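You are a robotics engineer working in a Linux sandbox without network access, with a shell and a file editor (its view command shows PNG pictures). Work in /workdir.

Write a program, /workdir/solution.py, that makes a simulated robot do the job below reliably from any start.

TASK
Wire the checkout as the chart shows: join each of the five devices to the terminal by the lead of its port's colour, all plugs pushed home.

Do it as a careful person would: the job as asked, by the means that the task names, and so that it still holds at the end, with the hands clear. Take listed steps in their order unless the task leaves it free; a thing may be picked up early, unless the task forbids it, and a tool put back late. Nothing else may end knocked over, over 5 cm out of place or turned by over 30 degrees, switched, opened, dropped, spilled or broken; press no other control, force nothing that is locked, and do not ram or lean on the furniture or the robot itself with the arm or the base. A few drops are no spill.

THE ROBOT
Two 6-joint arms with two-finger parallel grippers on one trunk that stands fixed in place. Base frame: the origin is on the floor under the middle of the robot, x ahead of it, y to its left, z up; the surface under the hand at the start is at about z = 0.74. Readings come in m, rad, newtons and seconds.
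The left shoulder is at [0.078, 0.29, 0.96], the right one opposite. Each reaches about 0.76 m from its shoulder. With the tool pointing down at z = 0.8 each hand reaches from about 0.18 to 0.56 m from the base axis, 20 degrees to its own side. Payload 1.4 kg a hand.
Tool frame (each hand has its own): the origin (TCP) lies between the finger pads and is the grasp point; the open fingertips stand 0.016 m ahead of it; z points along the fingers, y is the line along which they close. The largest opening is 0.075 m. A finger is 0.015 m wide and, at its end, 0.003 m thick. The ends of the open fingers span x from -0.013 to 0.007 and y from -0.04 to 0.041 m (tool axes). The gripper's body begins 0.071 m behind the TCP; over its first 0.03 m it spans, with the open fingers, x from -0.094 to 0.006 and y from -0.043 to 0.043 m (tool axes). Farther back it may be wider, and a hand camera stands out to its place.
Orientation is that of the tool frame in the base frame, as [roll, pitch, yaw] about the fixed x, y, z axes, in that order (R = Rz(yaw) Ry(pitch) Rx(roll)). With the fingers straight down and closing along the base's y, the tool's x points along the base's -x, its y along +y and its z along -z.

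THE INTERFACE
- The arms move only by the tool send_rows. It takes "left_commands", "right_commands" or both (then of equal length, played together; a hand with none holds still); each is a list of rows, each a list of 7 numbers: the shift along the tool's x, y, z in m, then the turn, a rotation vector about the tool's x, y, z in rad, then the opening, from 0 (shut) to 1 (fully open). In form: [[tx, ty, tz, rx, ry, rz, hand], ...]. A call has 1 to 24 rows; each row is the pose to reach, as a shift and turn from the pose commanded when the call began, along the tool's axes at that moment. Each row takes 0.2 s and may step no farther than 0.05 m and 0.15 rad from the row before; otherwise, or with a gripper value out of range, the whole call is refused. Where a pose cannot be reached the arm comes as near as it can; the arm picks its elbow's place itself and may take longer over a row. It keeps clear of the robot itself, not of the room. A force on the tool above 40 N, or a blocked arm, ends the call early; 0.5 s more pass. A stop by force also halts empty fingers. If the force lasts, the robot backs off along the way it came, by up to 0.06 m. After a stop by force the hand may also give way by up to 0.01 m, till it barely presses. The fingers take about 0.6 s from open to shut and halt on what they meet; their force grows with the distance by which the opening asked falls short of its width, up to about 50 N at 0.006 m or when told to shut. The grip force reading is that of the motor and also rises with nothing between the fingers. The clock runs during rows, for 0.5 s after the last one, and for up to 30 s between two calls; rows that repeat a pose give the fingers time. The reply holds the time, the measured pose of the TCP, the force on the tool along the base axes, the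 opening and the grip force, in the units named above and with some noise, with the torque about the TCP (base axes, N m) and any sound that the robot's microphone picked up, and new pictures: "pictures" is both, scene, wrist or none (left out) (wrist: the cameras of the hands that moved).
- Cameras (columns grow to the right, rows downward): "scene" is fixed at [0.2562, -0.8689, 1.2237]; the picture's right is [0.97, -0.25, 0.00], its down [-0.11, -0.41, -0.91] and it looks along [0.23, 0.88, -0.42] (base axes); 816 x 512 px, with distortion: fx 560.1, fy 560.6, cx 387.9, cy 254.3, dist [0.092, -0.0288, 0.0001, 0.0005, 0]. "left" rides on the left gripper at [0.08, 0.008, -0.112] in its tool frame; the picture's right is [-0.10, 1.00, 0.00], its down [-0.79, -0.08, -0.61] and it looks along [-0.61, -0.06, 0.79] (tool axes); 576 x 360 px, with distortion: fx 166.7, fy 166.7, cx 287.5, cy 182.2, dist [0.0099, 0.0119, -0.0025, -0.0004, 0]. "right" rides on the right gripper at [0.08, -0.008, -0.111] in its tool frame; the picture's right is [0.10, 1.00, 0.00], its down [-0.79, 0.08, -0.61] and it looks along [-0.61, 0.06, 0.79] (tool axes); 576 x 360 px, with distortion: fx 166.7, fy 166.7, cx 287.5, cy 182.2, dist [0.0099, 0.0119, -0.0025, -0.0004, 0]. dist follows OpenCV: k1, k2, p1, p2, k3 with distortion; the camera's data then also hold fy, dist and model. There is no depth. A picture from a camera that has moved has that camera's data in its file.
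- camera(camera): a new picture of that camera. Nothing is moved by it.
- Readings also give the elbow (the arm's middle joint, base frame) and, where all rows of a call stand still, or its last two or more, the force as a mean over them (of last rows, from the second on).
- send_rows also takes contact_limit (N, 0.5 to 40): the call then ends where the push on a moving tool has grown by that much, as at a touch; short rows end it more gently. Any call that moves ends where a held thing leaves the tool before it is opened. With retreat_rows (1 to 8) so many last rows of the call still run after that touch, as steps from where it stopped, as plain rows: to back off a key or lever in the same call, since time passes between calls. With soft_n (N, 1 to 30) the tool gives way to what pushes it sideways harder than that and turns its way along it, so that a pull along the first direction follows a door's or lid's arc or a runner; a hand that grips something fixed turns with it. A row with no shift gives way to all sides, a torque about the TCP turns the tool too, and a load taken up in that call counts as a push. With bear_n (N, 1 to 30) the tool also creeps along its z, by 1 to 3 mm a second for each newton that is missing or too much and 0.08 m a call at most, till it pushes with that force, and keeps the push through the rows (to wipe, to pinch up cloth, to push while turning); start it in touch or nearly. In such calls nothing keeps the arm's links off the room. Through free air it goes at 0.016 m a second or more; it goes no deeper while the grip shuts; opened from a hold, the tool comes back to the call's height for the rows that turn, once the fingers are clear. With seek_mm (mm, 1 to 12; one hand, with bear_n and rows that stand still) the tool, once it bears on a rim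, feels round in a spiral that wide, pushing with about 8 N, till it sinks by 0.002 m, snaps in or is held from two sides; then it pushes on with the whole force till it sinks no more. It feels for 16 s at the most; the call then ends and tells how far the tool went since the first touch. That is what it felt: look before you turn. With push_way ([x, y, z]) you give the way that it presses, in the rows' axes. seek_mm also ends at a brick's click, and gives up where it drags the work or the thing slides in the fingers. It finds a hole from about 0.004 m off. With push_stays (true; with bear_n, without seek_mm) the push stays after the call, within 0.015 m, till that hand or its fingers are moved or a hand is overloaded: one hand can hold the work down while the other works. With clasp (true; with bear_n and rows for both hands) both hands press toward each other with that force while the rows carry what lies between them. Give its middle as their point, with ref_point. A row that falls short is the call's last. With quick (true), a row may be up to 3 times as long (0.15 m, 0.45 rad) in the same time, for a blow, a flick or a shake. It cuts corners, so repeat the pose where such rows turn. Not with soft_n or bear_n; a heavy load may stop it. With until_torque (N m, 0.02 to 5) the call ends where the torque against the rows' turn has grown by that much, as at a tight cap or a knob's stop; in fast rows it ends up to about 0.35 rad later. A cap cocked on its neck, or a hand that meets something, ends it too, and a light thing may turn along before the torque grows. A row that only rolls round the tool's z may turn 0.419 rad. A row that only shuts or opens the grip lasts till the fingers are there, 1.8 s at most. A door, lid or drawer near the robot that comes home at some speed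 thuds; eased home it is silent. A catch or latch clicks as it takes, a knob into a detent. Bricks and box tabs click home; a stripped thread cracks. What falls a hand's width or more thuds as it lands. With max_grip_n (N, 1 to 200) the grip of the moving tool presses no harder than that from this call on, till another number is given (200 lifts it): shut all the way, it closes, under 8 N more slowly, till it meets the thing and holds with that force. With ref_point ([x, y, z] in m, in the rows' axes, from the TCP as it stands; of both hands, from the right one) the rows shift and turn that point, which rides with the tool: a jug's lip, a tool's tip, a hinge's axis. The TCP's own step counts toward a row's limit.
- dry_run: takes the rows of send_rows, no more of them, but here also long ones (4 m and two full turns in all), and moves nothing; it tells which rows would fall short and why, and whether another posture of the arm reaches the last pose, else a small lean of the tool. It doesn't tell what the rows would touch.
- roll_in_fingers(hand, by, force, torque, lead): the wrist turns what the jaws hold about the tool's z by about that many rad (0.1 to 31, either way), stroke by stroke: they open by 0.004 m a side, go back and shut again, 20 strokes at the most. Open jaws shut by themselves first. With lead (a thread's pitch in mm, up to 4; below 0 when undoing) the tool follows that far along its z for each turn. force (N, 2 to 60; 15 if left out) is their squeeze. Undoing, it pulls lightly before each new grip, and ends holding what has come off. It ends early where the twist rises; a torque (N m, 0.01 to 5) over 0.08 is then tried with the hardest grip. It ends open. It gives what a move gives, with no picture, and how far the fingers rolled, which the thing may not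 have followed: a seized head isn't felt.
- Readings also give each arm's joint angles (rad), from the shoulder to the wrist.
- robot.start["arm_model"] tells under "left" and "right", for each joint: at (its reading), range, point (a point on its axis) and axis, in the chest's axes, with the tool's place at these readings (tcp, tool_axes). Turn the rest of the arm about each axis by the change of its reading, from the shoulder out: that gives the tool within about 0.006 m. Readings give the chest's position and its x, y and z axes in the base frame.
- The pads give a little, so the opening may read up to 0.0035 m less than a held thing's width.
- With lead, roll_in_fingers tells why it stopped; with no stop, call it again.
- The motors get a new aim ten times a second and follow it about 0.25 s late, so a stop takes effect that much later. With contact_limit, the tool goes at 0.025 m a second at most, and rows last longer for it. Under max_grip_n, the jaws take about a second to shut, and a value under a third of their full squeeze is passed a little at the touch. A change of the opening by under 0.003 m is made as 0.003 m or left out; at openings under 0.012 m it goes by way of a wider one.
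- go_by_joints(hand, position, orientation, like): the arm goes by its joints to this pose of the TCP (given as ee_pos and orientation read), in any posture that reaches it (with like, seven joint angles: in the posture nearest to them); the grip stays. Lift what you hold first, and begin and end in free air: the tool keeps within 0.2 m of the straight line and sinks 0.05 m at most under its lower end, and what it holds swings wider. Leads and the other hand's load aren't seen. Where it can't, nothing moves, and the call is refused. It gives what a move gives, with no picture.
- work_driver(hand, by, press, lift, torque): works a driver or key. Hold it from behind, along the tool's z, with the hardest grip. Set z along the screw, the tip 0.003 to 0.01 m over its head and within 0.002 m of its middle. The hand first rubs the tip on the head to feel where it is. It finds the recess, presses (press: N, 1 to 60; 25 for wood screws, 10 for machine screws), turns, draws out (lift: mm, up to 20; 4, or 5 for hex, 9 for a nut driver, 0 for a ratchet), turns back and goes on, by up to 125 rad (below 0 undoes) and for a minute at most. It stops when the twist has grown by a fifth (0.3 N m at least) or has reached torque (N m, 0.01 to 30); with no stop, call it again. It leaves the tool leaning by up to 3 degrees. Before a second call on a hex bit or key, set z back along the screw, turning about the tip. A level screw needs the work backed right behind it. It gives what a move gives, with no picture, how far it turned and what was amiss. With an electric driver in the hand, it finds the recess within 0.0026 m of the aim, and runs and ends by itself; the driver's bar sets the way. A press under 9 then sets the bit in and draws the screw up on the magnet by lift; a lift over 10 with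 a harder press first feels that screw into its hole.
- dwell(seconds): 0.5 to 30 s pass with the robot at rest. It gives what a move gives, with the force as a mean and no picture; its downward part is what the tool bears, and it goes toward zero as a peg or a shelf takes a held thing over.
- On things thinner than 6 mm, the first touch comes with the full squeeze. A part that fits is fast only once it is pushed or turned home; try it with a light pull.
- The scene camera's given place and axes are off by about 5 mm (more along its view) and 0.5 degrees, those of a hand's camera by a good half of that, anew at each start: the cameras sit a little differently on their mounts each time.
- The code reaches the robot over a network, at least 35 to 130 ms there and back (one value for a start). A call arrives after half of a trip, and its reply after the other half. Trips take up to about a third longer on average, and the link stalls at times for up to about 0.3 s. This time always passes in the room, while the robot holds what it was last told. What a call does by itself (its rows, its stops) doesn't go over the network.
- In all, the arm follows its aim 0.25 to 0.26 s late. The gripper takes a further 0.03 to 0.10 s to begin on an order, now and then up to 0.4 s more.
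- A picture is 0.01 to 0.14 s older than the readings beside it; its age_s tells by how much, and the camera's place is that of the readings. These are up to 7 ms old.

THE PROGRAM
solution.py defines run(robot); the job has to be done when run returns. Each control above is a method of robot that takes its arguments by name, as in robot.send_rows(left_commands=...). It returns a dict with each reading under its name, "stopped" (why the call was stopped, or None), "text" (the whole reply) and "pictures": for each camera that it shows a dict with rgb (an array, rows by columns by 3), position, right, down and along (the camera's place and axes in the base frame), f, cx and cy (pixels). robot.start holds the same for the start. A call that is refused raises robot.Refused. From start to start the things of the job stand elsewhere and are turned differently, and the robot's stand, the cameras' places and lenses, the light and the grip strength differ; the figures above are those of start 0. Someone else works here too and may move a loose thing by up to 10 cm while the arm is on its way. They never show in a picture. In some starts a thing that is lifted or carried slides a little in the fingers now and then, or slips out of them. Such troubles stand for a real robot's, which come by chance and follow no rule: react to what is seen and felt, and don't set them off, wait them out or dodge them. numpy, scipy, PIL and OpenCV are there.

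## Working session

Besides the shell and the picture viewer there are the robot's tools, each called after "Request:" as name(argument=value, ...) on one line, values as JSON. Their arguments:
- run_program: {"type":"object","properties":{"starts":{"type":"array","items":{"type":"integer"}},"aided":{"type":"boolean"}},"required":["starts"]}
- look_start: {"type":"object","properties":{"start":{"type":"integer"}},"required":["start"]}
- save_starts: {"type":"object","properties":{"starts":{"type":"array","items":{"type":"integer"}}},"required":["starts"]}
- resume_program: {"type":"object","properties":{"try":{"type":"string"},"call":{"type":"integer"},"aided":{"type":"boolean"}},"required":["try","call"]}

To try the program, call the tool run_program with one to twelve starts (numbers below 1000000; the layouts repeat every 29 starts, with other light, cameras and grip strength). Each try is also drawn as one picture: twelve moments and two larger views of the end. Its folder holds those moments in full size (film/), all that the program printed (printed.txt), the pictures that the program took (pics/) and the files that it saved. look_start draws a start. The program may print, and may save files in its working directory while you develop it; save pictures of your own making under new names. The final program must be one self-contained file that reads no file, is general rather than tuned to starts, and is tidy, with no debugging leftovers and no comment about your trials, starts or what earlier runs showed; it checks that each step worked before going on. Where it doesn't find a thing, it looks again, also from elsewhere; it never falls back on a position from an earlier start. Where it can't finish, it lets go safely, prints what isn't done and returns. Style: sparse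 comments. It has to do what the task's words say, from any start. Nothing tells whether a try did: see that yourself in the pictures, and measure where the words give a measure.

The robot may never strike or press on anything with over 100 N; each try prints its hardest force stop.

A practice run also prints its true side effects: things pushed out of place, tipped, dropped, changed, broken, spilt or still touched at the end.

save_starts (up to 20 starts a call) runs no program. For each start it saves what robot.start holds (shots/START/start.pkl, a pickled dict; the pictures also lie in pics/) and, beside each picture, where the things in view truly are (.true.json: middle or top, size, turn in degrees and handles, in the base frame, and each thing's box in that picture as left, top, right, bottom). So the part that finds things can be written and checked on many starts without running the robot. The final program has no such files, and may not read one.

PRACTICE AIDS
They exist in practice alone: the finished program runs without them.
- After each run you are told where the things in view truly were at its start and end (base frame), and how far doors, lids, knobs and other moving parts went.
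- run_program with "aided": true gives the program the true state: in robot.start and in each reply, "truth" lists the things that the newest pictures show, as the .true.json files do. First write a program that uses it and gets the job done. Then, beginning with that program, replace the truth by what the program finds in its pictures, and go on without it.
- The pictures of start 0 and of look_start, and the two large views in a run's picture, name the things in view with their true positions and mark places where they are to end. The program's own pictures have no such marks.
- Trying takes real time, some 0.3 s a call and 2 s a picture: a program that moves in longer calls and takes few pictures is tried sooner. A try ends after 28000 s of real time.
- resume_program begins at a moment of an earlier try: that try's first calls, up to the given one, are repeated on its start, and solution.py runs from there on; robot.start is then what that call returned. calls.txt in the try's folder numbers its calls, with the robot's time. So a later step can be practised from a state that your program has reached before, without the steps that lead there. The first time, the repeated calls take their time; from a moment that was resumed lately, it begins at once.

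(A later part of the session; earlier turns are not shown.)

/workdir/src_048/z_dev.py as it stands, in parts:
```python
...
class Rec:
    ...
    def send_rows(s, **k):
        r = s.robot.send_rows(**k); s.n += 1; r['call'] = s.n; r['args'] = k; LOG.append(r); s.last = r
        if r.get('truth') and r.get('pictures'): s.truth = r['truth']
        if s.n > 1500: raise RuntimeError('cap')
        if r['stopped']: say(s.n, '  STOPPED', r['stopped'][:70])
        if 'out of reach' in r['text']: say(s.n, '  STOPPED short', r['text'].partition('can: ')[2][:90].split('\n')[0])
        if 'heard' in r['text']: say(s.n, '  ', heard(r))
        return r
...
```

Request:
run_program(starts=[314,315,316,317,318,326,319,320,321,322,323,324])

```text
start 314: the program ran to its end; ended at 2875 s after 2045 calls; force stops 2, the hardest at 40 N; side effects: none; picture: runs/048_start314/film.png
truly, at the start (base frame, m): blue lead middle [0.251, 0.365, 0.743]; blue plug middle [0.243, 0.429, 0.748], turned -49.0 degrees; blue plug middle [0.314, 0.348, 0.748], turned -49.0 degrees; red lead middle [0.331, 0.223, 0.743]; red plug middle [0.305, 0.283, 0.748], turned -34.0 degrees; red plug middle [0.395, 0.223, 0.748], turned -34.0 degrees; green lead middle [0.122, 0.524, 0.743]; green plug middle [0.102, 0.585, 0.748], turned -39.0 degrees; green plug middle [0.186, 0.517, 0.748], turned -39.0 degrees; yellow lead middle [0.481, -0.008, 0.743]; yellow plug middle [0.499, 0.053, 0.748], turned -74.0 degrees; yellow plug middle [0.528, -0.051, 0.748], turned -74.0 degrees; white lead middle [0.483, 0.141, 0.743]; white plug middle [0.454, 0.199, 0.748], turned -29.0 degrees; white plug middle [0.549, 0.147, 0.748], turned -29.0 degrees; wiring chart middle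 [0.584, 0.541, 0.873], turned -46.0 degrees
truly, at the end (base frame, m): blue lead middle [0.28, 0.361, 0.767]; blue plug middle [0.371, 0.351, 0.774], turned -45.0 degrees; blue plug middle [0.224, 0.498, 0.774], turned 138.0 degrees; red lead middle [0.259, 0.36, 0.758]; red plug middle [0.344, 0.376, 0.774], turned -45.0 degrees; red plug middle [0.294, 0.426, 0.774], turned -46.0 degrees; green lead middle [0.403, 0.242, 0.764]; green plug middle [0.498, 0.221, 0.774], turned 136.0 degrees; green plug middle [0.42, 0.299, 0.776], turned 135.0 degrees; yellow lead middle [0.434, 0.212, 0.768]; yellow plug middle [0.395, 0.324, 0.774], turned 137.0 degrees; yellow plug middle [0.554, 0.166, 0.774], turned -46.0 degrees; white lead middle [0.498, 0.159, 0.764]; white plug middle [0.448, 0.275, 0.773], turned -44.0 degrees; white plug middle [0.612, 0.111, 0.774], turned -46.0 degrees; wiring chart middle [0.584, 0.541, 0.873], turned -46.0 degrees
All ten plugs are home.

start 315: the program ran to its end; ended at 703 s after 550 calls; force stops 0; side effects: none; picture: runs/048_start315/film.png
truly, at the start (base frame, m): blue lead middle [0.376, 0.143, 0.743]; blue plug middle [0.414, 0.196, 0.748], turned -91.0 degrees; blue plug middle [0.412, 0.088, 0.748], turned -91.0 degrees; red lead middle [0.337, -0.015, 0.743]; red plug middle [0.357, 0.041, 0.748], turned -78.0 degrees; red plug middle [0.379, -0.064, 0.748], turned -78.0 degrees; green lead middle [0.268, 0.184, 0.743]; green plug middle [0.315, 0.227, 0.748], turned -105.0 degrees; green plug middle [0.287, 0.123, 0.748], turned -105.0 degrees; yellow lead middle [0.368, -0.368, 0.743]; yellow plug middle [0.373, -0.304, 0.748], turned -62.0 degrees; yellow plug middle [0.424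, -0.399, 0.748], turned -62.0 degrees; white lead middle [0.294, -0.128, 0.743]; white plug middle [0.293, -0.064, 0.748], turned -55.0 degrees; white plug middle [0.355, -0.152, 0.748], turned -55.0 degrees; wiring chart middle [0.723, -0.103, 0.873], turned -94.0 degrees
truly, at the end (base frame, m): blue lead middle [0.413, 0.14, 0.766]; blue plug middle [0.461, 0.245, 0.774], turned -90.0 degrees; blue plug middle [0.461, 0.036, 0.774], turned -90.0 degrees; red lead middle [0.424, 0.106, 0.761]; red plug middle [0.459, 0.143, 0.774], turned -90.0 degrees; red plug middle [0.459, 0.072, 0.774], turned -90.0 degrees; green lead middle [0.421, -0.089, 0.761]; green plug middle [0.459, -0.036, 0.774], turned -90.0 degrees; green plug middle [0.459, -0.145, 0.774], turned -90.0 degrees; yellow lead middle [0.411, -0.113, 0.765]; yellow plug middle [0.459, 0.0, 0.774], turned -90.0 degrees; yellow plug middle [0.459, -0.225, 0.774], turned -90.0 degrees; white lead middle [0.411, -0.188, 0.767]; white plug middle [0.461, -0.072, 0.774], turned -90.0 degrees; white plug middle [0.461, -0.305, 0.774], turned -91.0 degrees; orange t-shirt middle [0.411, -0.558, 0.766], its own corners (two of the hem, then the upper outer ends) [[0.418, -0.54, 0.741], [0.36, -0.574, 0.741], [0.324, -0.596, 0.745], [0.484, -0.492, 0.741]], the middle of its top edge [0.296, -0.558, 0.741], 24% lying open
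All ten plugs are home.

start 316: the program ran to its end; ended at 811 s after 652 calls; force stops 0; side effects: none; picture: runs/048_start316/film.png
truly, at the start (base frame, m): blue lead middle [0.43, 0.132, 0.743]; blue plug middle [0.475, 0.18, 0.748], turned -99.0 degrees; blue plug middle [0.459, 0.073, 0.748], turned -99.0 degrees; red lead middle [0.412, -0.031, 0.743]; red plug middle [0.436, 0.029, 0.748], turned -79.0 degrees; red plug middle [0.457, -0.077, 0.748], turned -79.0 degrees; green lead middle [0.458, 0.337, 0.743]; green plug middle [0.489, 0.392, 0.748], turned -86.0 degrees; green plug middle [0.496, 0.285, 0.748], turned -86.0 degrees; yellow lead middle [0.412, -0.323, 0.743]; yellow plug middle [0.467, -0.292, 0.748], turned -118.0 degrees; yellow plug middle [0.417, -0.387, 0.748], turned -118.0 degrees; white lead middle [0.329, -0.116, 0.743]; white plug middle [0.343, -0.053, 0.748], turned -68.0 degrees; white plug middle [0.384, -0.153, 0.748], turned -68.0 degrees
truly, at the end (base frame, m): blue lead middle [0.464, 0.14, 0.766]; blue plug middle [0.511, 0.245, 0.774], turned -90.0 degrees; blue plug middle [0.511, 0.036, 0.774], turned -90.0 degrees; red lead middle [0.473, 0.105, 0.761]; red plug middle [0.509, 0.143, 0.774], turned -90.0 degrees; red plug middle [0.509, 0.072, 0.774], turned -90.0 degrees; green lead middle [0.471, -0.092, 0.761]; green plug middle [0.509, -0.036, 0.774], turned -90.0 degrees; green plug middle [0.509, -0.145, 0.774], turned -90.0 degrees; yellow lead middle [0.461, -0.113, 0.765]; yellow plug middle [0.509, 0.0, 0.774], turned -90.0 degrees; yellow plug middle [0.509, -0.225, 0.774], turned -91.0 degrees; white lead middle [0.461, -0.189, 0.767]; white plug middle [0.511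, -0.072, 0.774], turned -90.0 degrees; white plug middle [0.511, -0.305, 0.774], turned -90.0 degrees; orange t-shirt middle [0.461, -0.558, 0.766], its own corners (two of the hem, then the upper outer ends) [[0.468, -0.54, 0.741], [0.41, -0.574, 0.741], [0.374, -0.596, 0.745], [0.534, -0.492, 0.741]], the middle of its top edge [0.346, -0.558, 0.741], 24% lying open
All ten plugs are home.

start 317: the program ran to its end; ended at 818 s after 632 calls; force stops 0; side effects: none; picture: runs/048_start317/film.png
truly, at the start (base frame, m): blue lead middle [0.436, 0.143, 0.743]; blue plug middle [0.474, 0.196, 0.748], turned -91.0 degrees; blue plug middle [0.472, 0.088, 0.748], turned -91.0 degrees; red lead middle [0.381, -0.021, 0.743]; red plug middle [0.416, 0.033, 0.748], turned -91.0 degrees; red plug middle [0.415, -0.075, 0.748], turned -90.0 degrees; green lead middle [0.327, 0.198, 0.743]; green plug middle [0.374, 0.241, 0.748], turned -105.0 degrees; green plug middle [0.347, 0.136, 0.748], turned -105.0 degrees; yellow lead middle [0.42, -0.343, 0.743]; yellow plug middle [0.478, -0.314, 0.748], turned -121.0 degrees; yellow plug middle [0.422, -0.407, 0.748], turned -121.0 degrees; white lead middle [0.436, -0.185, 0.743]; white plug middle [0.46, -0.125, 0.748], turned -76.0 degrees; white plug middle [0.485, -0.23, 0.748], turned -76.0 degrees
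truly, at the end (base frame, m): blue lead middle [0.464, 0.14, 0.766]; blue plug middle [0.511, 0.245, 0.774], turned -89.0 degrees; blue plug middle [0.511, 0.036, 0.774], turned -90.0 degrees; red lead middle [0.474, 0.105, 0.761]; red plug middle [0.509, 0.143, 0.774], turned -90.0 degrees; red plug middle [0.509, 0.072, 0.774], turned -89.0 degrees; green lead middle [0.471, -0.089, 0.761]; green plug middle [0.509, -0.036, 0.774], turned -90.0 degrees; green plug middle [0.509, -0.145, 0.774], turned -90.0 degrees; yellow lead middle [0.461, -0.114, 0.766]; yellow plug middle [0.509, -0.001, 0.774], turned -89.0 degrees; yellow plug middle [0.509, -0.225, 0.774], turned -90.0 degrees; white lead middle [0.462, -0.19, 0.767]; white plug middle [0.511, -0.072, 0.774], turned -90.0 degrees; white plug middle [0.511, -0.305, 0.774], turned -91.0 degrees; orange t-shirt middle [0.461, -0.558, 0.766], its own corners (two of the hem, then the upper outer ends) [[0.468, -0.54, 0.741], [0.41, -0.574, 0.741], [0.374, -0.596, 0.745], [0.534, -0.492, 0.741]], the middle of its top edge [0.346, -0.558, 0.741], 24% lying open
All ten plugs are home.

start 318: the program ran to its end; ended at 823 s after 650 calls; force stops 0; side effects: none; picture: runs/048_start318/film.png
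truly, at the start (base frame, m): blue lead middle [0.394, 0.216, 0.743]; blue plug middle [0.411, 0.279, 0.748], turned -71.0 degrees; blue plug middle [0.447, 0.177, 0.748], turned -70.0 degrees; red lead middle [0.418, 0.077, 0.743]; red plug middle [0.456, 0.129, 0.748], turned -93.0 degrees; red plug middle [0.45, 0.021, 0.748], turned -93.0 degrees; green lead middle [0.31, 0.346, 0.743]; green plug middle [0.369, 0.369, 0.748], turned -126.0 degrees; green plug middle [0.306, 0.282, 0.748], turned -126.0 degrees; yellow lead middle [0.387, -0.246, 0.743]; yellow plug middle [0.418, -0.19, 0.748], turned -86.0 degrees; yellow plug middle [0.425, -0.298, 0.748], turned -86.0 degrees; white lead middle [0.365, -0.079, 0.743]; white plug middle [0.401, -0.026, 0.748], turned -89.0 degrees; white plug middle [0.403, -0.134, 0.748], turned -89.0 degrees
truly, at the end (base frame, m): blue lead middle [0.463, 0.24, 0.764]; blue plug middle [0.511, 0.345, 0.774], turned -90.0 degrees; blue plug middle [0.511, 0.136, 0.774], turned -90.0 degrees; red lead middle [0.473, 0.206, 0.764]; red plug middle [0.509, 0.243, 0.774], turned -90.0 degrees; red plug middle [0.509, 0.172, 0.774], turned -90.0 degrees; green lead middle [0.471, 0.009, 0.761]; green plug middle [0.509, 0.064, 0.774], turned -90.0 degrees; green plug middle [0.509, -0.045, 0.774], turned -89.0 degrees; yellow lead middle [0.462, -0.012, 0.765]; yellow plug middle [0.509, 0.1, 0.774], turned -90.0 degrees; yellow plug middle [0.509, -0.124, 0.774], turned -92.0 degrees; white lead middle [0.46, -0.088, 0.767]; white plug middle [0.511, 0.028, 0.774], turned -90.0 degrees; white plug middle [0.511, -0.205, 0.774], turned -90.0 degrees; orange t-shirt middle [0.461, -0.458, 0.766], its own corners (two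 of the hem, then the upper outer ends) [[0.469, -0.44, 0.741], [0.41, -0.474, 0.741], [0.374, -0.496, 0.745], [0.534, -0.392, 0.741]], the middle of its top edge [0.346, -0.458, 0.741], 24% lying open
All ten plugs are home.

start 326: the program ran to its end; ended at 1394 s after 1095 calls; force stops 0; side effects: none; picture: runs/048_start326/film.png
truly, at the start (base frame, m): blue lead middle [0.284, 0.407, 0.743]; blue plug middle [0.28, 0.472, 0.748], turned -52.0 degrees; blue plug middle [0.346, 0.386, 0.748], turned -52.0 degrees; red lead middle [0.401, 0.29, 0.743]; red plug middle [0.386, 0.353, 0.748], turned -44.0 degrees; red plug middle [0.464, 0.279, 0.748], turned -43.0 degrees; green lead middle [0.147, 0.518, 0.743]; green plug middle [0.164, 0.58, 0.748], turned -72.0 degrees; green plug middle [0.197, 0.477, 0.748], turned -72.0 degrees; yellow lead middle [0.678, 0.075, 0.743]; yellow plug middle [0.632, 0.12, 0.748], turned -13.0 degrees; yellow plug middle [0.738, 0.1, 0.748], turned -9.0 degrees; white lead middle [0.53, 0.177, 0.743]; white plug middle [0.509, 0.238, 0.748], turned -37.0 degrees; white plug middle [0.596, 0.173, 0.748], turned -37.0 degrees; wiring chart middle [0.624, 0.553, 0.873], turned -48.0 degrees
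truly, at the end (base frame, m): blue lead middle [0.274, 0.438, 0.764]; blue plug middle [0.406, 0.387, 0.774], turned -46.0 degrees; blue plug middle [0.258, 0.534, 0.775], turned -45.0 degrees; red lead middle [0.328, 0.408, 0.771]; red plug middle [0.38, 0.411, 0.774], turned -45.0 degrees; red plug middle [0.33, 0.461, 0.774], turned -45.0 degrees; green lead middle [0.467, 0.27, 0.761]; green plug middle [0.456, 0.334, 0.774], turned -45.0 degrees; green plug middle [0.533, 0.257, 0.774], turned -45.0 degrees; yellow lead middle [0.481, 0.247, 0.766]; yellow plug middle [0.431, 0.36, 0.774], turned -44.0 degrees; yellow plug middle [0.589, 0.201, 0.774], turned -45.0 degrees; white lead middle [0.53, 0.192, 0.767]; white plug middle [0.483, 0.311, 0.774], turned -45.0 degrees; white plug middle [0.648, 0.146, 0.774], turned -46.0 degrees; wiring chart middle [0.624, 0.553, 0.873], turned -48.0 degrees
All ten plugs are home.

start 319: the program ran to its end; ended at 1036 s after 836 calls; force stops 0; side effects: none; picture: runs/048_start319/film.png
truly, at the start (base frame, m): blue lead middle [0.376, 0.122, 0.743]; blue plug middle [0.398, 0.183, 0.748], turned -76.0 degrees; blue plug middle [0.425, 0.079, 0.748], turned -75.0 degrees; red lead middle [0.451, -0.019, 0.743]; red plug middle [0.487, 0.035, 0.748], turned -91.0 degrees; red plug middle [0.486, -0.073, 0.748], turned -91.0 degrees; green lead middle [0.443, 0.257, 0.743]; green plug middle [0.478, 0.31, 0.748], turned -90.0 degrees; green plug middle [0.477, 0.202, 0.748], turned -90.0 degrees; yellow lead middle [0.455, -0.379, 0.743]; yellow plug middle [0.469, -0.317, 0.748], turned -70.0 degrees; yellow plug middle [0.506, -0.418, 0.748], turned -70.0 degrees; white lead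 middle [0.396, -0.177, 0.743]; white plug middle [0.443, -0.132, 0.748], turned -102.0 degrees; white plug middle [0.421, -0.238, 0.748], turned -102.0 degrees
truly, at the end (base frame, m): blue lead middle [0.468, 0.148, 0.761]; blue plug middle [0.511, 0.244, 0.774], turned -89.0 degrees; blue plug middle [0.511, 0.036, 0.774], turned -91.0 degrees; red lead middle [0.472, 0.101, 0.768]; red plug middle [0.509, 0.143, 0.774], turned -90.0 degrees; red plug middle [0.509, 0.072, 0.775], turned -90.0 degrees; green lead middle [0.471, -0.089, 0.761]; green plug middle [0.509, -0.037, 0.774], turned -89.0 degrees; green plug middle [0.509, -0.145, 0.774], turned -90.0 degrees; yellow lead middle [0.461, -0.113, 0.765]; yellow plug middle [0.509, 0.0, 0.774], turned -90.0 degrees; yellow plug middle [0.509, -0.225, 0.774], turned -90.0 degrees; white lead middle [0.461, -0.189, 0.767]; white plug middle [0.511, -0.072, 0.774], turned -90.0 degrees; white plug middle [0.511, -0.305, 0.774], turned -90.0 degrees; orange t-shirt middle [0.461, -0.558, 0.766], its own corners (two of the hem, then the upper outer ends) [[0.468, -0.54, 0.741], [0.41, -0.574, 0.741], [0.374, -0.596, 0.745], [0.534, -0.492, 0.741]], the middle of its top edge [0.346, -0.558, 0.741], 24% lying open
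All ten plugs are home.

start 320: the program ran to its end; ended at 679 s after 522 calls; force stops 0; side effects: none; picture: runs/048_start320/film.png
truly, at the start (base frame, m): blue lead middle [0.436, 0.148, 0.743]; blue plug middle [0.492, 0.18, 0.748], turned -116.0 degrees; blue plug middle [0.444, 0.083, 0.748], turned -116.0 degrees; red lead middle [0.389, -0.009, 0.743]; red plug middle [0.441, 0.029, 0.748], turned -111.0 degrees; red plug middle [0.403, -0.072, 0.748], turned -110.0 degrees; green lead middle [0.327, 0.241, 0.743]; green plug middle [0.377, 0.28, 0.748], turned -110.0 degrees; green plug middle [0.341, 0.178, 0.748], turned -110.0 degrees; yellow lead middle [0.419, -0.364, 0.743]; yellow plug middle [0.454, -0.31, 0.748], turned -90.0 degrees; yellow plug middle [0.453, -0.418, 0.748], turned -90.0 degrees; white lead middle [0.455, -0.11, 0.745]; white plug middle [0.498, -0.063, 0.748], turned -100.0 degrees; white plug middle [0.48, -0.169, 0.748], turned -100.0 degrees
truly, at the end (base frame, m): blue lead middle [0.463, 0.14, 0.763]; blue plug middle [0.511, 0.245, 0.774], turned -90.0 degrees; blue plug middle [0.511, 0.036, 0.774], turned -90.0 degrees; red lead middle [0.473, 0.106, 0.763]; red plug middle [0.509, 0.143, 0.774], turned -90.0 degrees; red plug middle [0.509, 0.072, 0.774], turned -90.0 degrees; green lead middle [0.471, -0.089, 0.761]; green plug middle [0.509, -0.036, 0.774], turned -90.0 degrees; green plug middle [0.509, -0.145, 0.774], turned -90.0 degrees; yellow lead middle [0.461, -0.114, 0.765]; yellow plug middle [0.509, 0.0, 0.774], turned -90.0 degrees; yellow plug middle [0.509, -0.225, 0.774], turned -90.0 degrees; white lead middle [0.462, -0.189, 0.768]; white plug middle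 [0.511, -0.072, 0.774], turned -90.0 degrees; white plug middle [0.511, -0.305, 0.774], turned -90.0 degrees; orange t-shirt middle [0.461, -0.558, 0.766], its own corners (two of the hem, then the upper outer ends) [[0.468, -0.54, 0.741], [0.41, -0.574, 0.741], [0.374, -0.596, 0.745], [0.534, -0.492, 0.741]], the middle of its top edge [0.346, -0.558, 0.741], 24% lying open
All ten plugs are home.

start 321: the program ran to its end; ended at 753 s after 626 calls; force stops 1, the hardest at 40 N; side effects: none; picture: runs/048_start321/film.png
truly, at the start (base frame, m): blue lead middle [0.322, 0.194, 0.743]; blue plug middle [0.377, 0.23, 0.748], turned -112.0 degrees; blue plug middle [0.336, 0.13, 0.748], turned -112.0 degrees; red lead middle [0.38, 0.064, 0.743]; red plug middle [0.424, 0.114, 0.748], turned -103.0 degrees; red plug middle [0.4, 0.009, 0.748], turned -103.0 degrees; green lead middle [0.383, 0.338, 0.743]; green plug middle [0.398, 0.4, 0.748], turned -71.0 degrees; green plug middle [0.433, 0.297, 0.748], turned -71.0 degrees; yellow lead middle [0.27, -0.26, 0.743]; yellow plug middle [0.287, -0.198, 0.748], turned -73.0 degrees; yellow plug middle [0.318, -0.302, 0.748], turned -73.0 degrees; white lead middle [0.352, -0.104, 0.743]; white plug middle [0.401, -0.061, 0.748], turned -104.0 degrees; white plug middle [0.374, -0.166, 0.748], turned -104.0 degrees; orange t-shirt middle [0.411, -0.508, 0.766], its own corners (two of the hem, then the upper outer ends) [[0.418, -0.49, 0.741], [0.36, -0.524, 0.741], [0.324, -0.546, 0.745], [0.484, -0.442, 0.741]], the middle of its top edge [0.296, -0.508, 0.741], 24% lying open
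truly, at the end (base frame, m): blue lead middle [0.418, 0.191, 0.763]; blue plug middle [0.461, 0.294, 0.774], turned -89.0 degrees; blue plug middle [0.461, 0.086, 0.774], turned -91.0 degrees; red lead middle [0.408, 0.134, 0.761]; red plug middle [0.459, 0.193, 0.774], turned -90.0 degrees; red plug middle [0.459, 0.121, 0.774], turned -89.0 degrees; green lead middle [0.421, -0.039, 0.761]; green plug middle [0.459, 0.014, 0.774], turned -90.0 degrees; green plug middle [0.459, -0.095, 0.774], turned -90.0 degrees; yellow lead middle [0.412, -0.065, 0.766]; yellow plug middle [0.458, 0.048, 0.774], turned -86.0 degrees; yellow plug middle [0.459, -0.175, 0.774], turned -91.0 degrees; white lead middle [0.411, -0.139, 0.767]; white plug middle [0.461, -0.022, 0.774], turned -89.0 degrees; white plug middle [0.461, -0.255, 0.774], turned -91.0 degrees; orange t-shirt middle [0.411, -0.508, 0.766], its own corners (two of the hem, then the upper outer ends) [[0.418, -0.49, 0.741], [0.36, -0.524, 0.741], [0.324, -0.546, 0.745], [0.484, -0.442, 0.741]], the middle of its top edge [0.296, -0.508, 0.741], 24% lying open
All ten plugs are home.

start 322: the program ran to its end; ended at 722 s after 552 calls; force stops 0; side effects: none; picture: runs/048_start322/film.png
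truly, at the start (base frame, m): blue lead middle [0.417, 0.147, 0.743]; blue plug middle [0.472, 0.182, 0.748], turned -113.0 degrees; blue plug middle [0.429, 0.083, 0.748], turned -113.0 degrees; red lead middle [0.46, 0.043, 0.746]; red plug middle [0.5, 0.095, 0.748], turned -115.0 degrees; red plug middle [0.455, -0.003, 0.748], turned -115.0 degrees; green lead middle [0.342, 0.268, 0.743]; green plug middle [0.35, 0.331, 0.748], turned -65.0 degrees; green plug middle [0.396, 0.233, 0.748], turned -65.0 degrees; yellow lead middle [0.439, -0.37, 0.743]; yellow plug middle [0.486, -0.327, 0.748], turned -105.0 degrees; yellow plug middle [0.458, -0.431, 0.748], turned -105.0 degrees; white lead middle [0.459, -0.104, 0.743]; white plug middle [0.497, -0.052, 0.748], turned -91.0 degrees; white plug middle [0.495, -0.16, 0.748], turned -91.0 degrees
truly, at the end (base frame, m): blue lead middle [0.484, 0.151, 0.768]; blue plug middle [0.511, 0.245, 0.774], turned -90.0 degrees; blue plug middle [0.51, 0.037, 0.775], turned -94.0 degrees; red lead middle [0.482, 0.084, 0.764]; red plug middle [0.509, 0.143, 0.774], turned -90.0 degrees; red plug middle [0.509, 0.072, 0.774], turned -90.0 degrees; green lead middle [0.471, -0.089, 0.761]; green plug middle [0.509, -0.036, 0.774], turned -90.0 degrees; green plug middle [0.509, -0.145, 0.774], turned -90.0 degrees; yellow lead middle [0.461, -0.113, 0.765]; yellow plug middle [0.509, 0.0, 0.774], turned -90.0 degrees; yellow plug middle [0.509, -0.225, 0.774], turned -90.0 degrees; white lead middle [0.461, -0.189, 0.767]; white plug middle [0.511, -0.072, 0.774], turned -90.0 degrees; white plug middle [0.511, -0.305, 0.774], turned -90.0 degrees; orange t-shirt middle [0.461, -0.558, 0.766], its own corners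 (two of the hem, then the upper outer ends) [[0.468, -0.54, 0.741], [0.41, -0.574, 0.741], [0.374, -0.596, 0.745], [0.534, -0.492, 0.741]], the middle of its top edge [0.346, -0.558, 0.741], 24% lying open
All ten plugs are home.

start 323: the program ran to its end; ended at 756 s after 578 calls; force stops 0; side effects: none; picture: runs/048_start323/film.png
truly, at the start (base frame, m): blue lead middle [0.424, 0.132, 0.743]; blue plug middle [0.461, 0.185, 0.748], turned -91.0 degrees; blue plug middle [0.46, 0.077, 0.748], turned -91.0 degrees; red lead middle [0.455, -0.031, 0.743]; red plug middle [0.49, 0.023, 0.748], turned -90.0 degrees; red plug middle [0.49, -0.085, 0.748], turned -90.0 degrees; green lead middle [0.322, 0.167, 0.743]; green plug middle [0.361, 0.217, 0.748], turned -95.0 degrees; green plug middle [0.352, 0.109, 0.748], turned -95.0 degrees; yellow lead middle [0.41, -0.339, 0.743]; yellow plug middle [0.447, -0.287, 0.748], turned -94.0 degrees; yellow plug middle [0.441, -0.395, 0.748], turned -93.0 degrees; white lead middle [0.428, -0.189, 0.743]; white plug middle [0.449, -0.128, 0.748], turned -74.0 degrees; white plug middle [0.478, -0.232, 0.748], turned -74.0 degrees; orange t-shirt middle [0.461, -0.558, 0.766], its own corners (two of the hem, then the upper outer ends) [[0.468, -0.54, 0.741], [0.41, -0.574, 0.741], [0.374, -0.596, 0.745], [0.534, -0.492, 0.741]], the middle of its top edge [0.346, -0.558, 0.741], 24% lying open
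truly, at the end (base frame, m): blue lead middle [0.464, 0.14, 0.766]; blue plug middle [0.511, 0.245, 0.774], turned -90.0 degrees; blue plug middle [0.511, 0.036, 0.774], turned -90.0 degrees; red lead middle [0.474, 0.105, 0.761]; red plug middle [0.509, 0.143, 0.774], turned -90.0 degrees; red plug middle [0.509, 0.072, 0.774], turned -90.0 degrees; green lead middle [0.471, -0.089, 0.761]; green plug middle [0.509, -0.036, 0.774], turned -90.0 degrees; green plug middle [0.509, -0.145, 0.774], turned -90.0 degrees; yellow lead middle [0.461, -0.113, 0.765]; yellow plug middle [0.509, 0.0, 0.774], turned -89.0 degrees; yellow plug middle [0.509, -0.225, 0.774], turned -91.0 degrees; white lead middle [0.461, -0.189, 0.768]; white plug middle [0.511, -0.072, 0.774], turned -90.0 degrees; white plug middle [0.511, -0.305, 0.774], turned -91.0 degrees; orange t-shirt middle [0.461, -0.558, 0.766], its own corners (two of the hem, then the upper outer ends) [[0.468, -0.54, 0.741], [0.41, -0.574, 0.741], [0.374, -0.596, 0.745], [0.534, -0.492, 0.741]], the middle of its top edge [0.346, -0.558, 0.741], 24% lying open
All ten plugs are home.

start 324: the program ran to its end; ended at 652 s after 540 calls; force stops 0; side effects: none; picture: runs/048_start324/film.png
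truly, at the start (base frame, m): blue lead middle [0.398, 0.144, 0.743]; blue plug middle [0.439, 0.195, 0.748], turned -94.0 degrees; blue plug middle [0.431, 0.087, 0.748], turned -94.0 degrees; red lead middle [0.393, -0.026, 0.743]; red plug middle [0.424, 0.031, 0.748], turned -86.0 degrees; red plug middle [0.432, -0.077, 0.748], turned -86.0 degrees; green lead middle [0.306, 0.159, 0.743]; green plug middle [0.343, 0.21, 0.748], turned -93.0 degrees; green plug middle [0.337, 0.103, 0.748], turned -93.0 degrees; yellow lead middle [0.317, -0.263, 0.743]; yellow plug middle [0.346, -0.206, 0.748], turned -85.0 degrees; yellow plug middle [0.355, -0.314, 0.748], turned -85.0 degrees; white lead middle [0.4, -0.165, 0.743]; white plug middle [0.43, -0.125, 0.748], turned -97.0 degrees; white plug middle [0.417, -0.232, 0.748], turned -97.0 degrees
truly, at the end (base frame, m): blue lead middle [0.464, 0.141, 0.766]; blue plug middle [0.511, 0.245, 0.774], turned -90.0 degrees; blue plug middle [0.511, 0.036, 0.774], turned -91.0 degrees; red lead middle [0.474, 0.105, 0.761]; red plug middle [0.509, 0.143, 0.774], turned -90.0 degrees; red plug middle [0.509, 0.072, 0.775], turned -90.0 degrees; green lead middle [0.471, -0.089, 0.761]; green plug middle [0.509, -0.036, 0.774], turned -90.0 degrees; green plug middle [0.509, -0.145, 0.774], turned -90.0 degrees; yellow lead middle [0.461, -0.113, 0.765]; yellow plug middle [0.509, -0.001, 0.774], turned -90.0 degrees; yellow plug middle [0.509, -0.225, 0.774], turned -91.0 degrees; white lead middle [0.472, -0.182, 0.765]; white plug middle [0.511, -0.072, 0.774], turned -90.0 degrees; white plug middle [0.511, -0.305, 0.774], turned -90.0 degrees; orange t-shirt middle [0.461, -0.558, 0.766], its own corners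 (two of the hem, then the upper outer ends) [[0.468, -0.54, 0.741], [0.41, -0.574, 0.741], [0.374, -0.596, 0.745], [0.534, -0.492, 0.741]], the middle of its top edge [0.346, -0.558, 0.741], 24% lying open
All ten plugs are home.
```

```bash
cd /workdir; ls runs/048_start314 runs/048_start314/film; ls runs/048_start314/pics | wc -l; ls runs/048_start314/pics | tail -5; head -5 runs/048_start314/calls.txt | cut -c1-200; cat runs/048_start314/printed.txt | head
```

```text
runs/048_start314:
calls.txt
film
film.png
pics
printed.txt
solution.py

runs/048_start314/film:
00_0s.png
01_81s.png
02_131s.png
03_255s.png
04_486s.png
05_743s.png
06_915s.png
07_1251s.png
08_1706s.png
09_2213s.png
10_2471s.png
11_2875s.png
658
936_left.png
953_left.json
953_left.png
973_left.json
973_left.png
1 1.6 s send_rows
2 4.0 s send_rows
3 4.8 s send_rows
4 7.0 s send_rows
5 7.8 s send_rows
All ten plugs are home.
```

View /workdir/runs/048_start314/film.png

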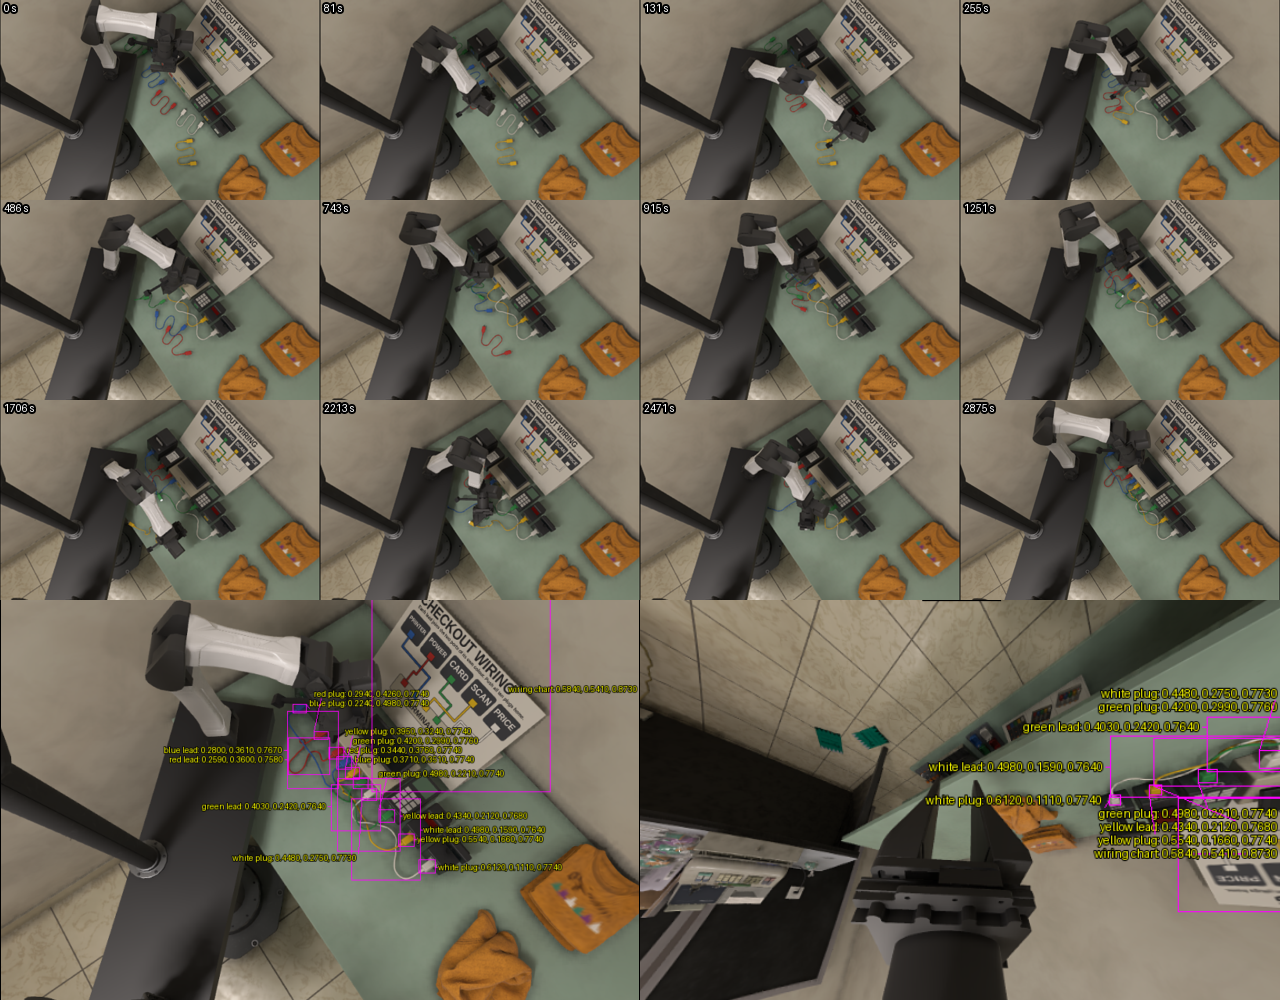

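```bash
cd /workdir && ls runs/048_start314/pics | grep png | sort -n | tail -12 | tr '\n' ' '; python3 - <<'EOF'
import glob,cv2,numpy as np,os
fs=sorted(glob.glob('runs/048_start314/pics/*.png'),key=lambda f:int(os.path.basename(f).split('_')[0]))[-6:]
ims=[cv2.resize(cv2.imread(f)[40:260,120:456],None,fx=2,fy=2,interpolation=cv2.INTER_CUBIC) for f in fs]
cv2.imwrite('tmp/a.png',np.vstack([np.hstack(ims[i:i+2]) for i in (0,2,4)]))
EOF
grep -n "end" runs/045_start24/notes.txt | cut -c1-120 | head -14
```

```text
2066_left.png 2068_left.png 2075_left.png 2085_left.png 2089_left.png 2092_left.png 2110_left.png 2112_left.png 2114_left.png 2116_left.png 2118_left.png 2120_left.png 63:104   end [14.5  1.4  0.5] [-10.2 -10.6   0.4] [613. 111. 774.] -45.0 90
96:146   end [15.3 -0.4 -0.1] [-0.7 -0.2  0.2] [448. 275. 774.] -44.0 90
136:212   end [10.6 -1.2 -0.2] [-0.3  0.2  0. ] [395. 325. 774.] -45.0 90
167:251   end [12.2  0.7 -0.5] [-0.4  0.2  0.1] [554. 166. 774.] -45.0 90
226:369   end [ 8.7 -0.1  0.5] [-0.1  0.4 -0.3] [498. 222. 774.] -45.0 90
257:407   end [ 1.   0.8 -0.6] [-1.1  1.3  0.1] [414. 293. 774.] -42.0 89
274:425   end [ 1.1  0.5 -0.4] [-1.2  1.3  0.3] [414. 293. 774.] -42.0 89
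290:441   end [ 9.8 -0.8  0.5] [ 0.   0.1 -0.3] [421. 299. 774.] -44.0 90
330:506   end [14.4 -0.4 -0. ] [-0.3 -0.1  0.3] [371. 351. 774.] -45.0 90
363:550   end [13.8 -0.2  2.2] [ 0.8 -0.5 -0.2] [224. 499. 774.] -44.0 90
392:588   end [10.5  0.  -0.3] [-0.1  0.2  0.1] [345. 376. 774.] -45.0 89
420:625   end [ 9.4 -0.7  1.4] [-0.2 -0.1 -0.1] [294. 426. 774.] -45.0 89
```

View /workdir/tmp/a.png

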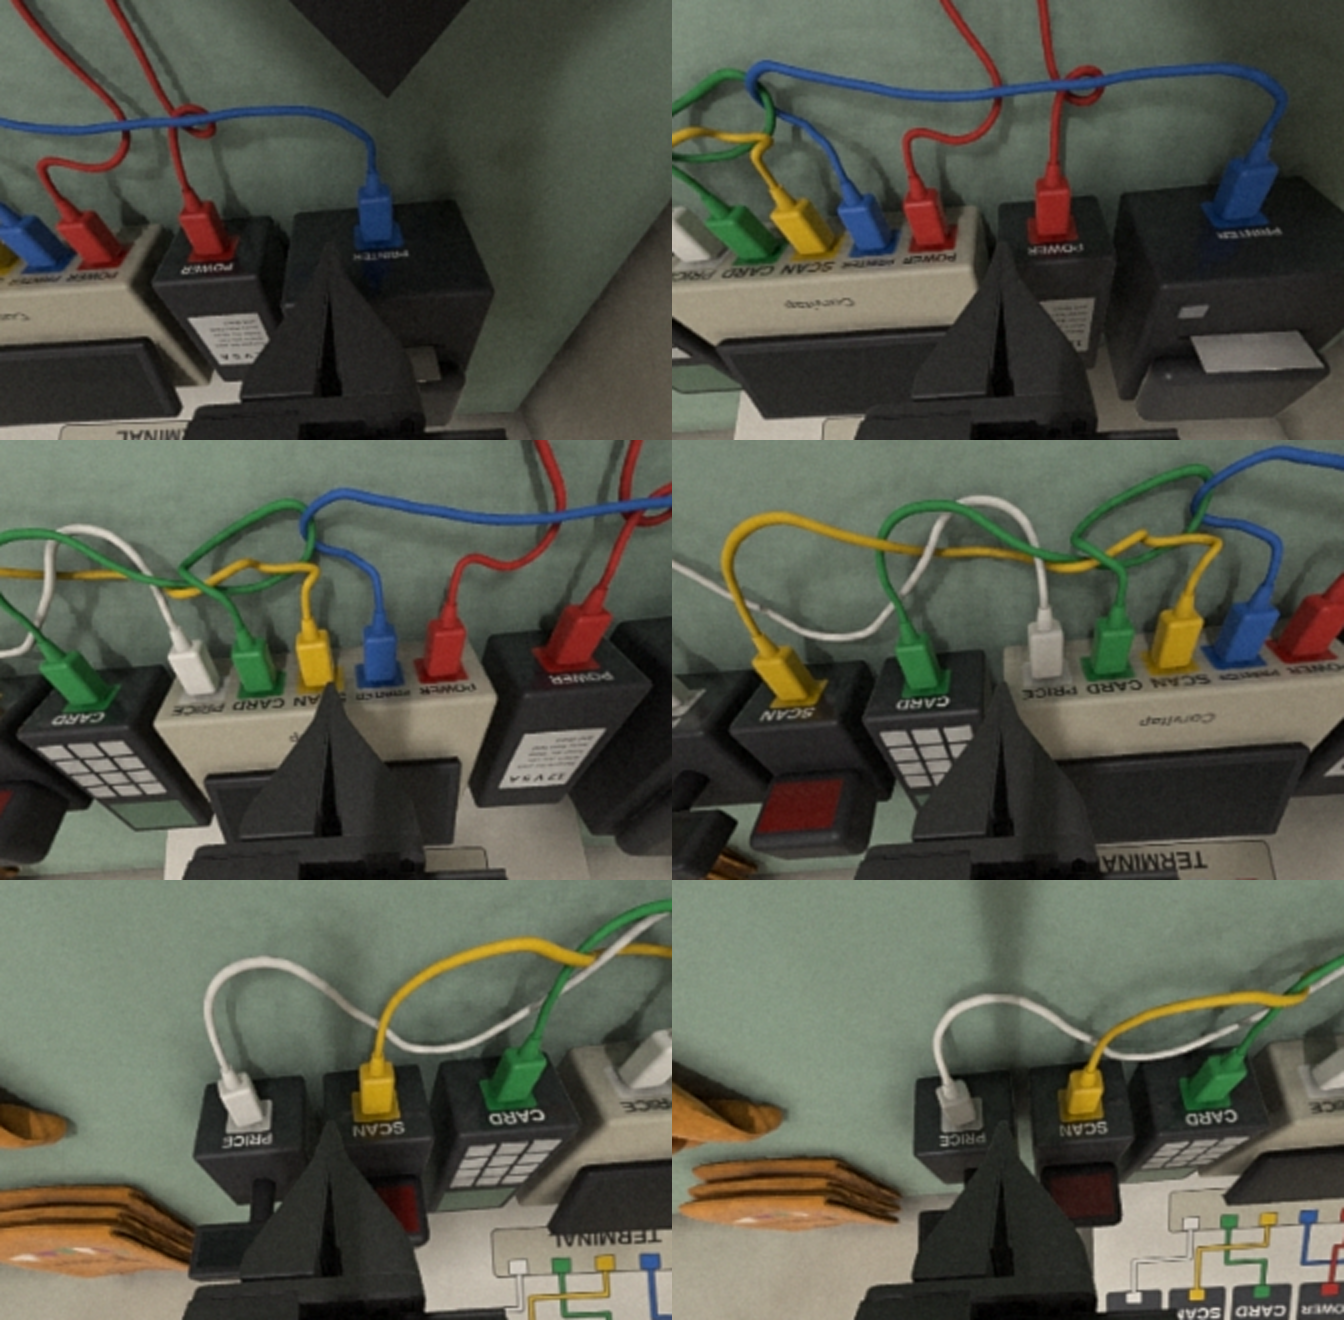

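```bash
cd /workdir && sed -i 's/if s.n > 1500/if s.n > 2200/' src/z_dev.py && dev/mk.sh dev/m.py
```

```text
(no output)
```

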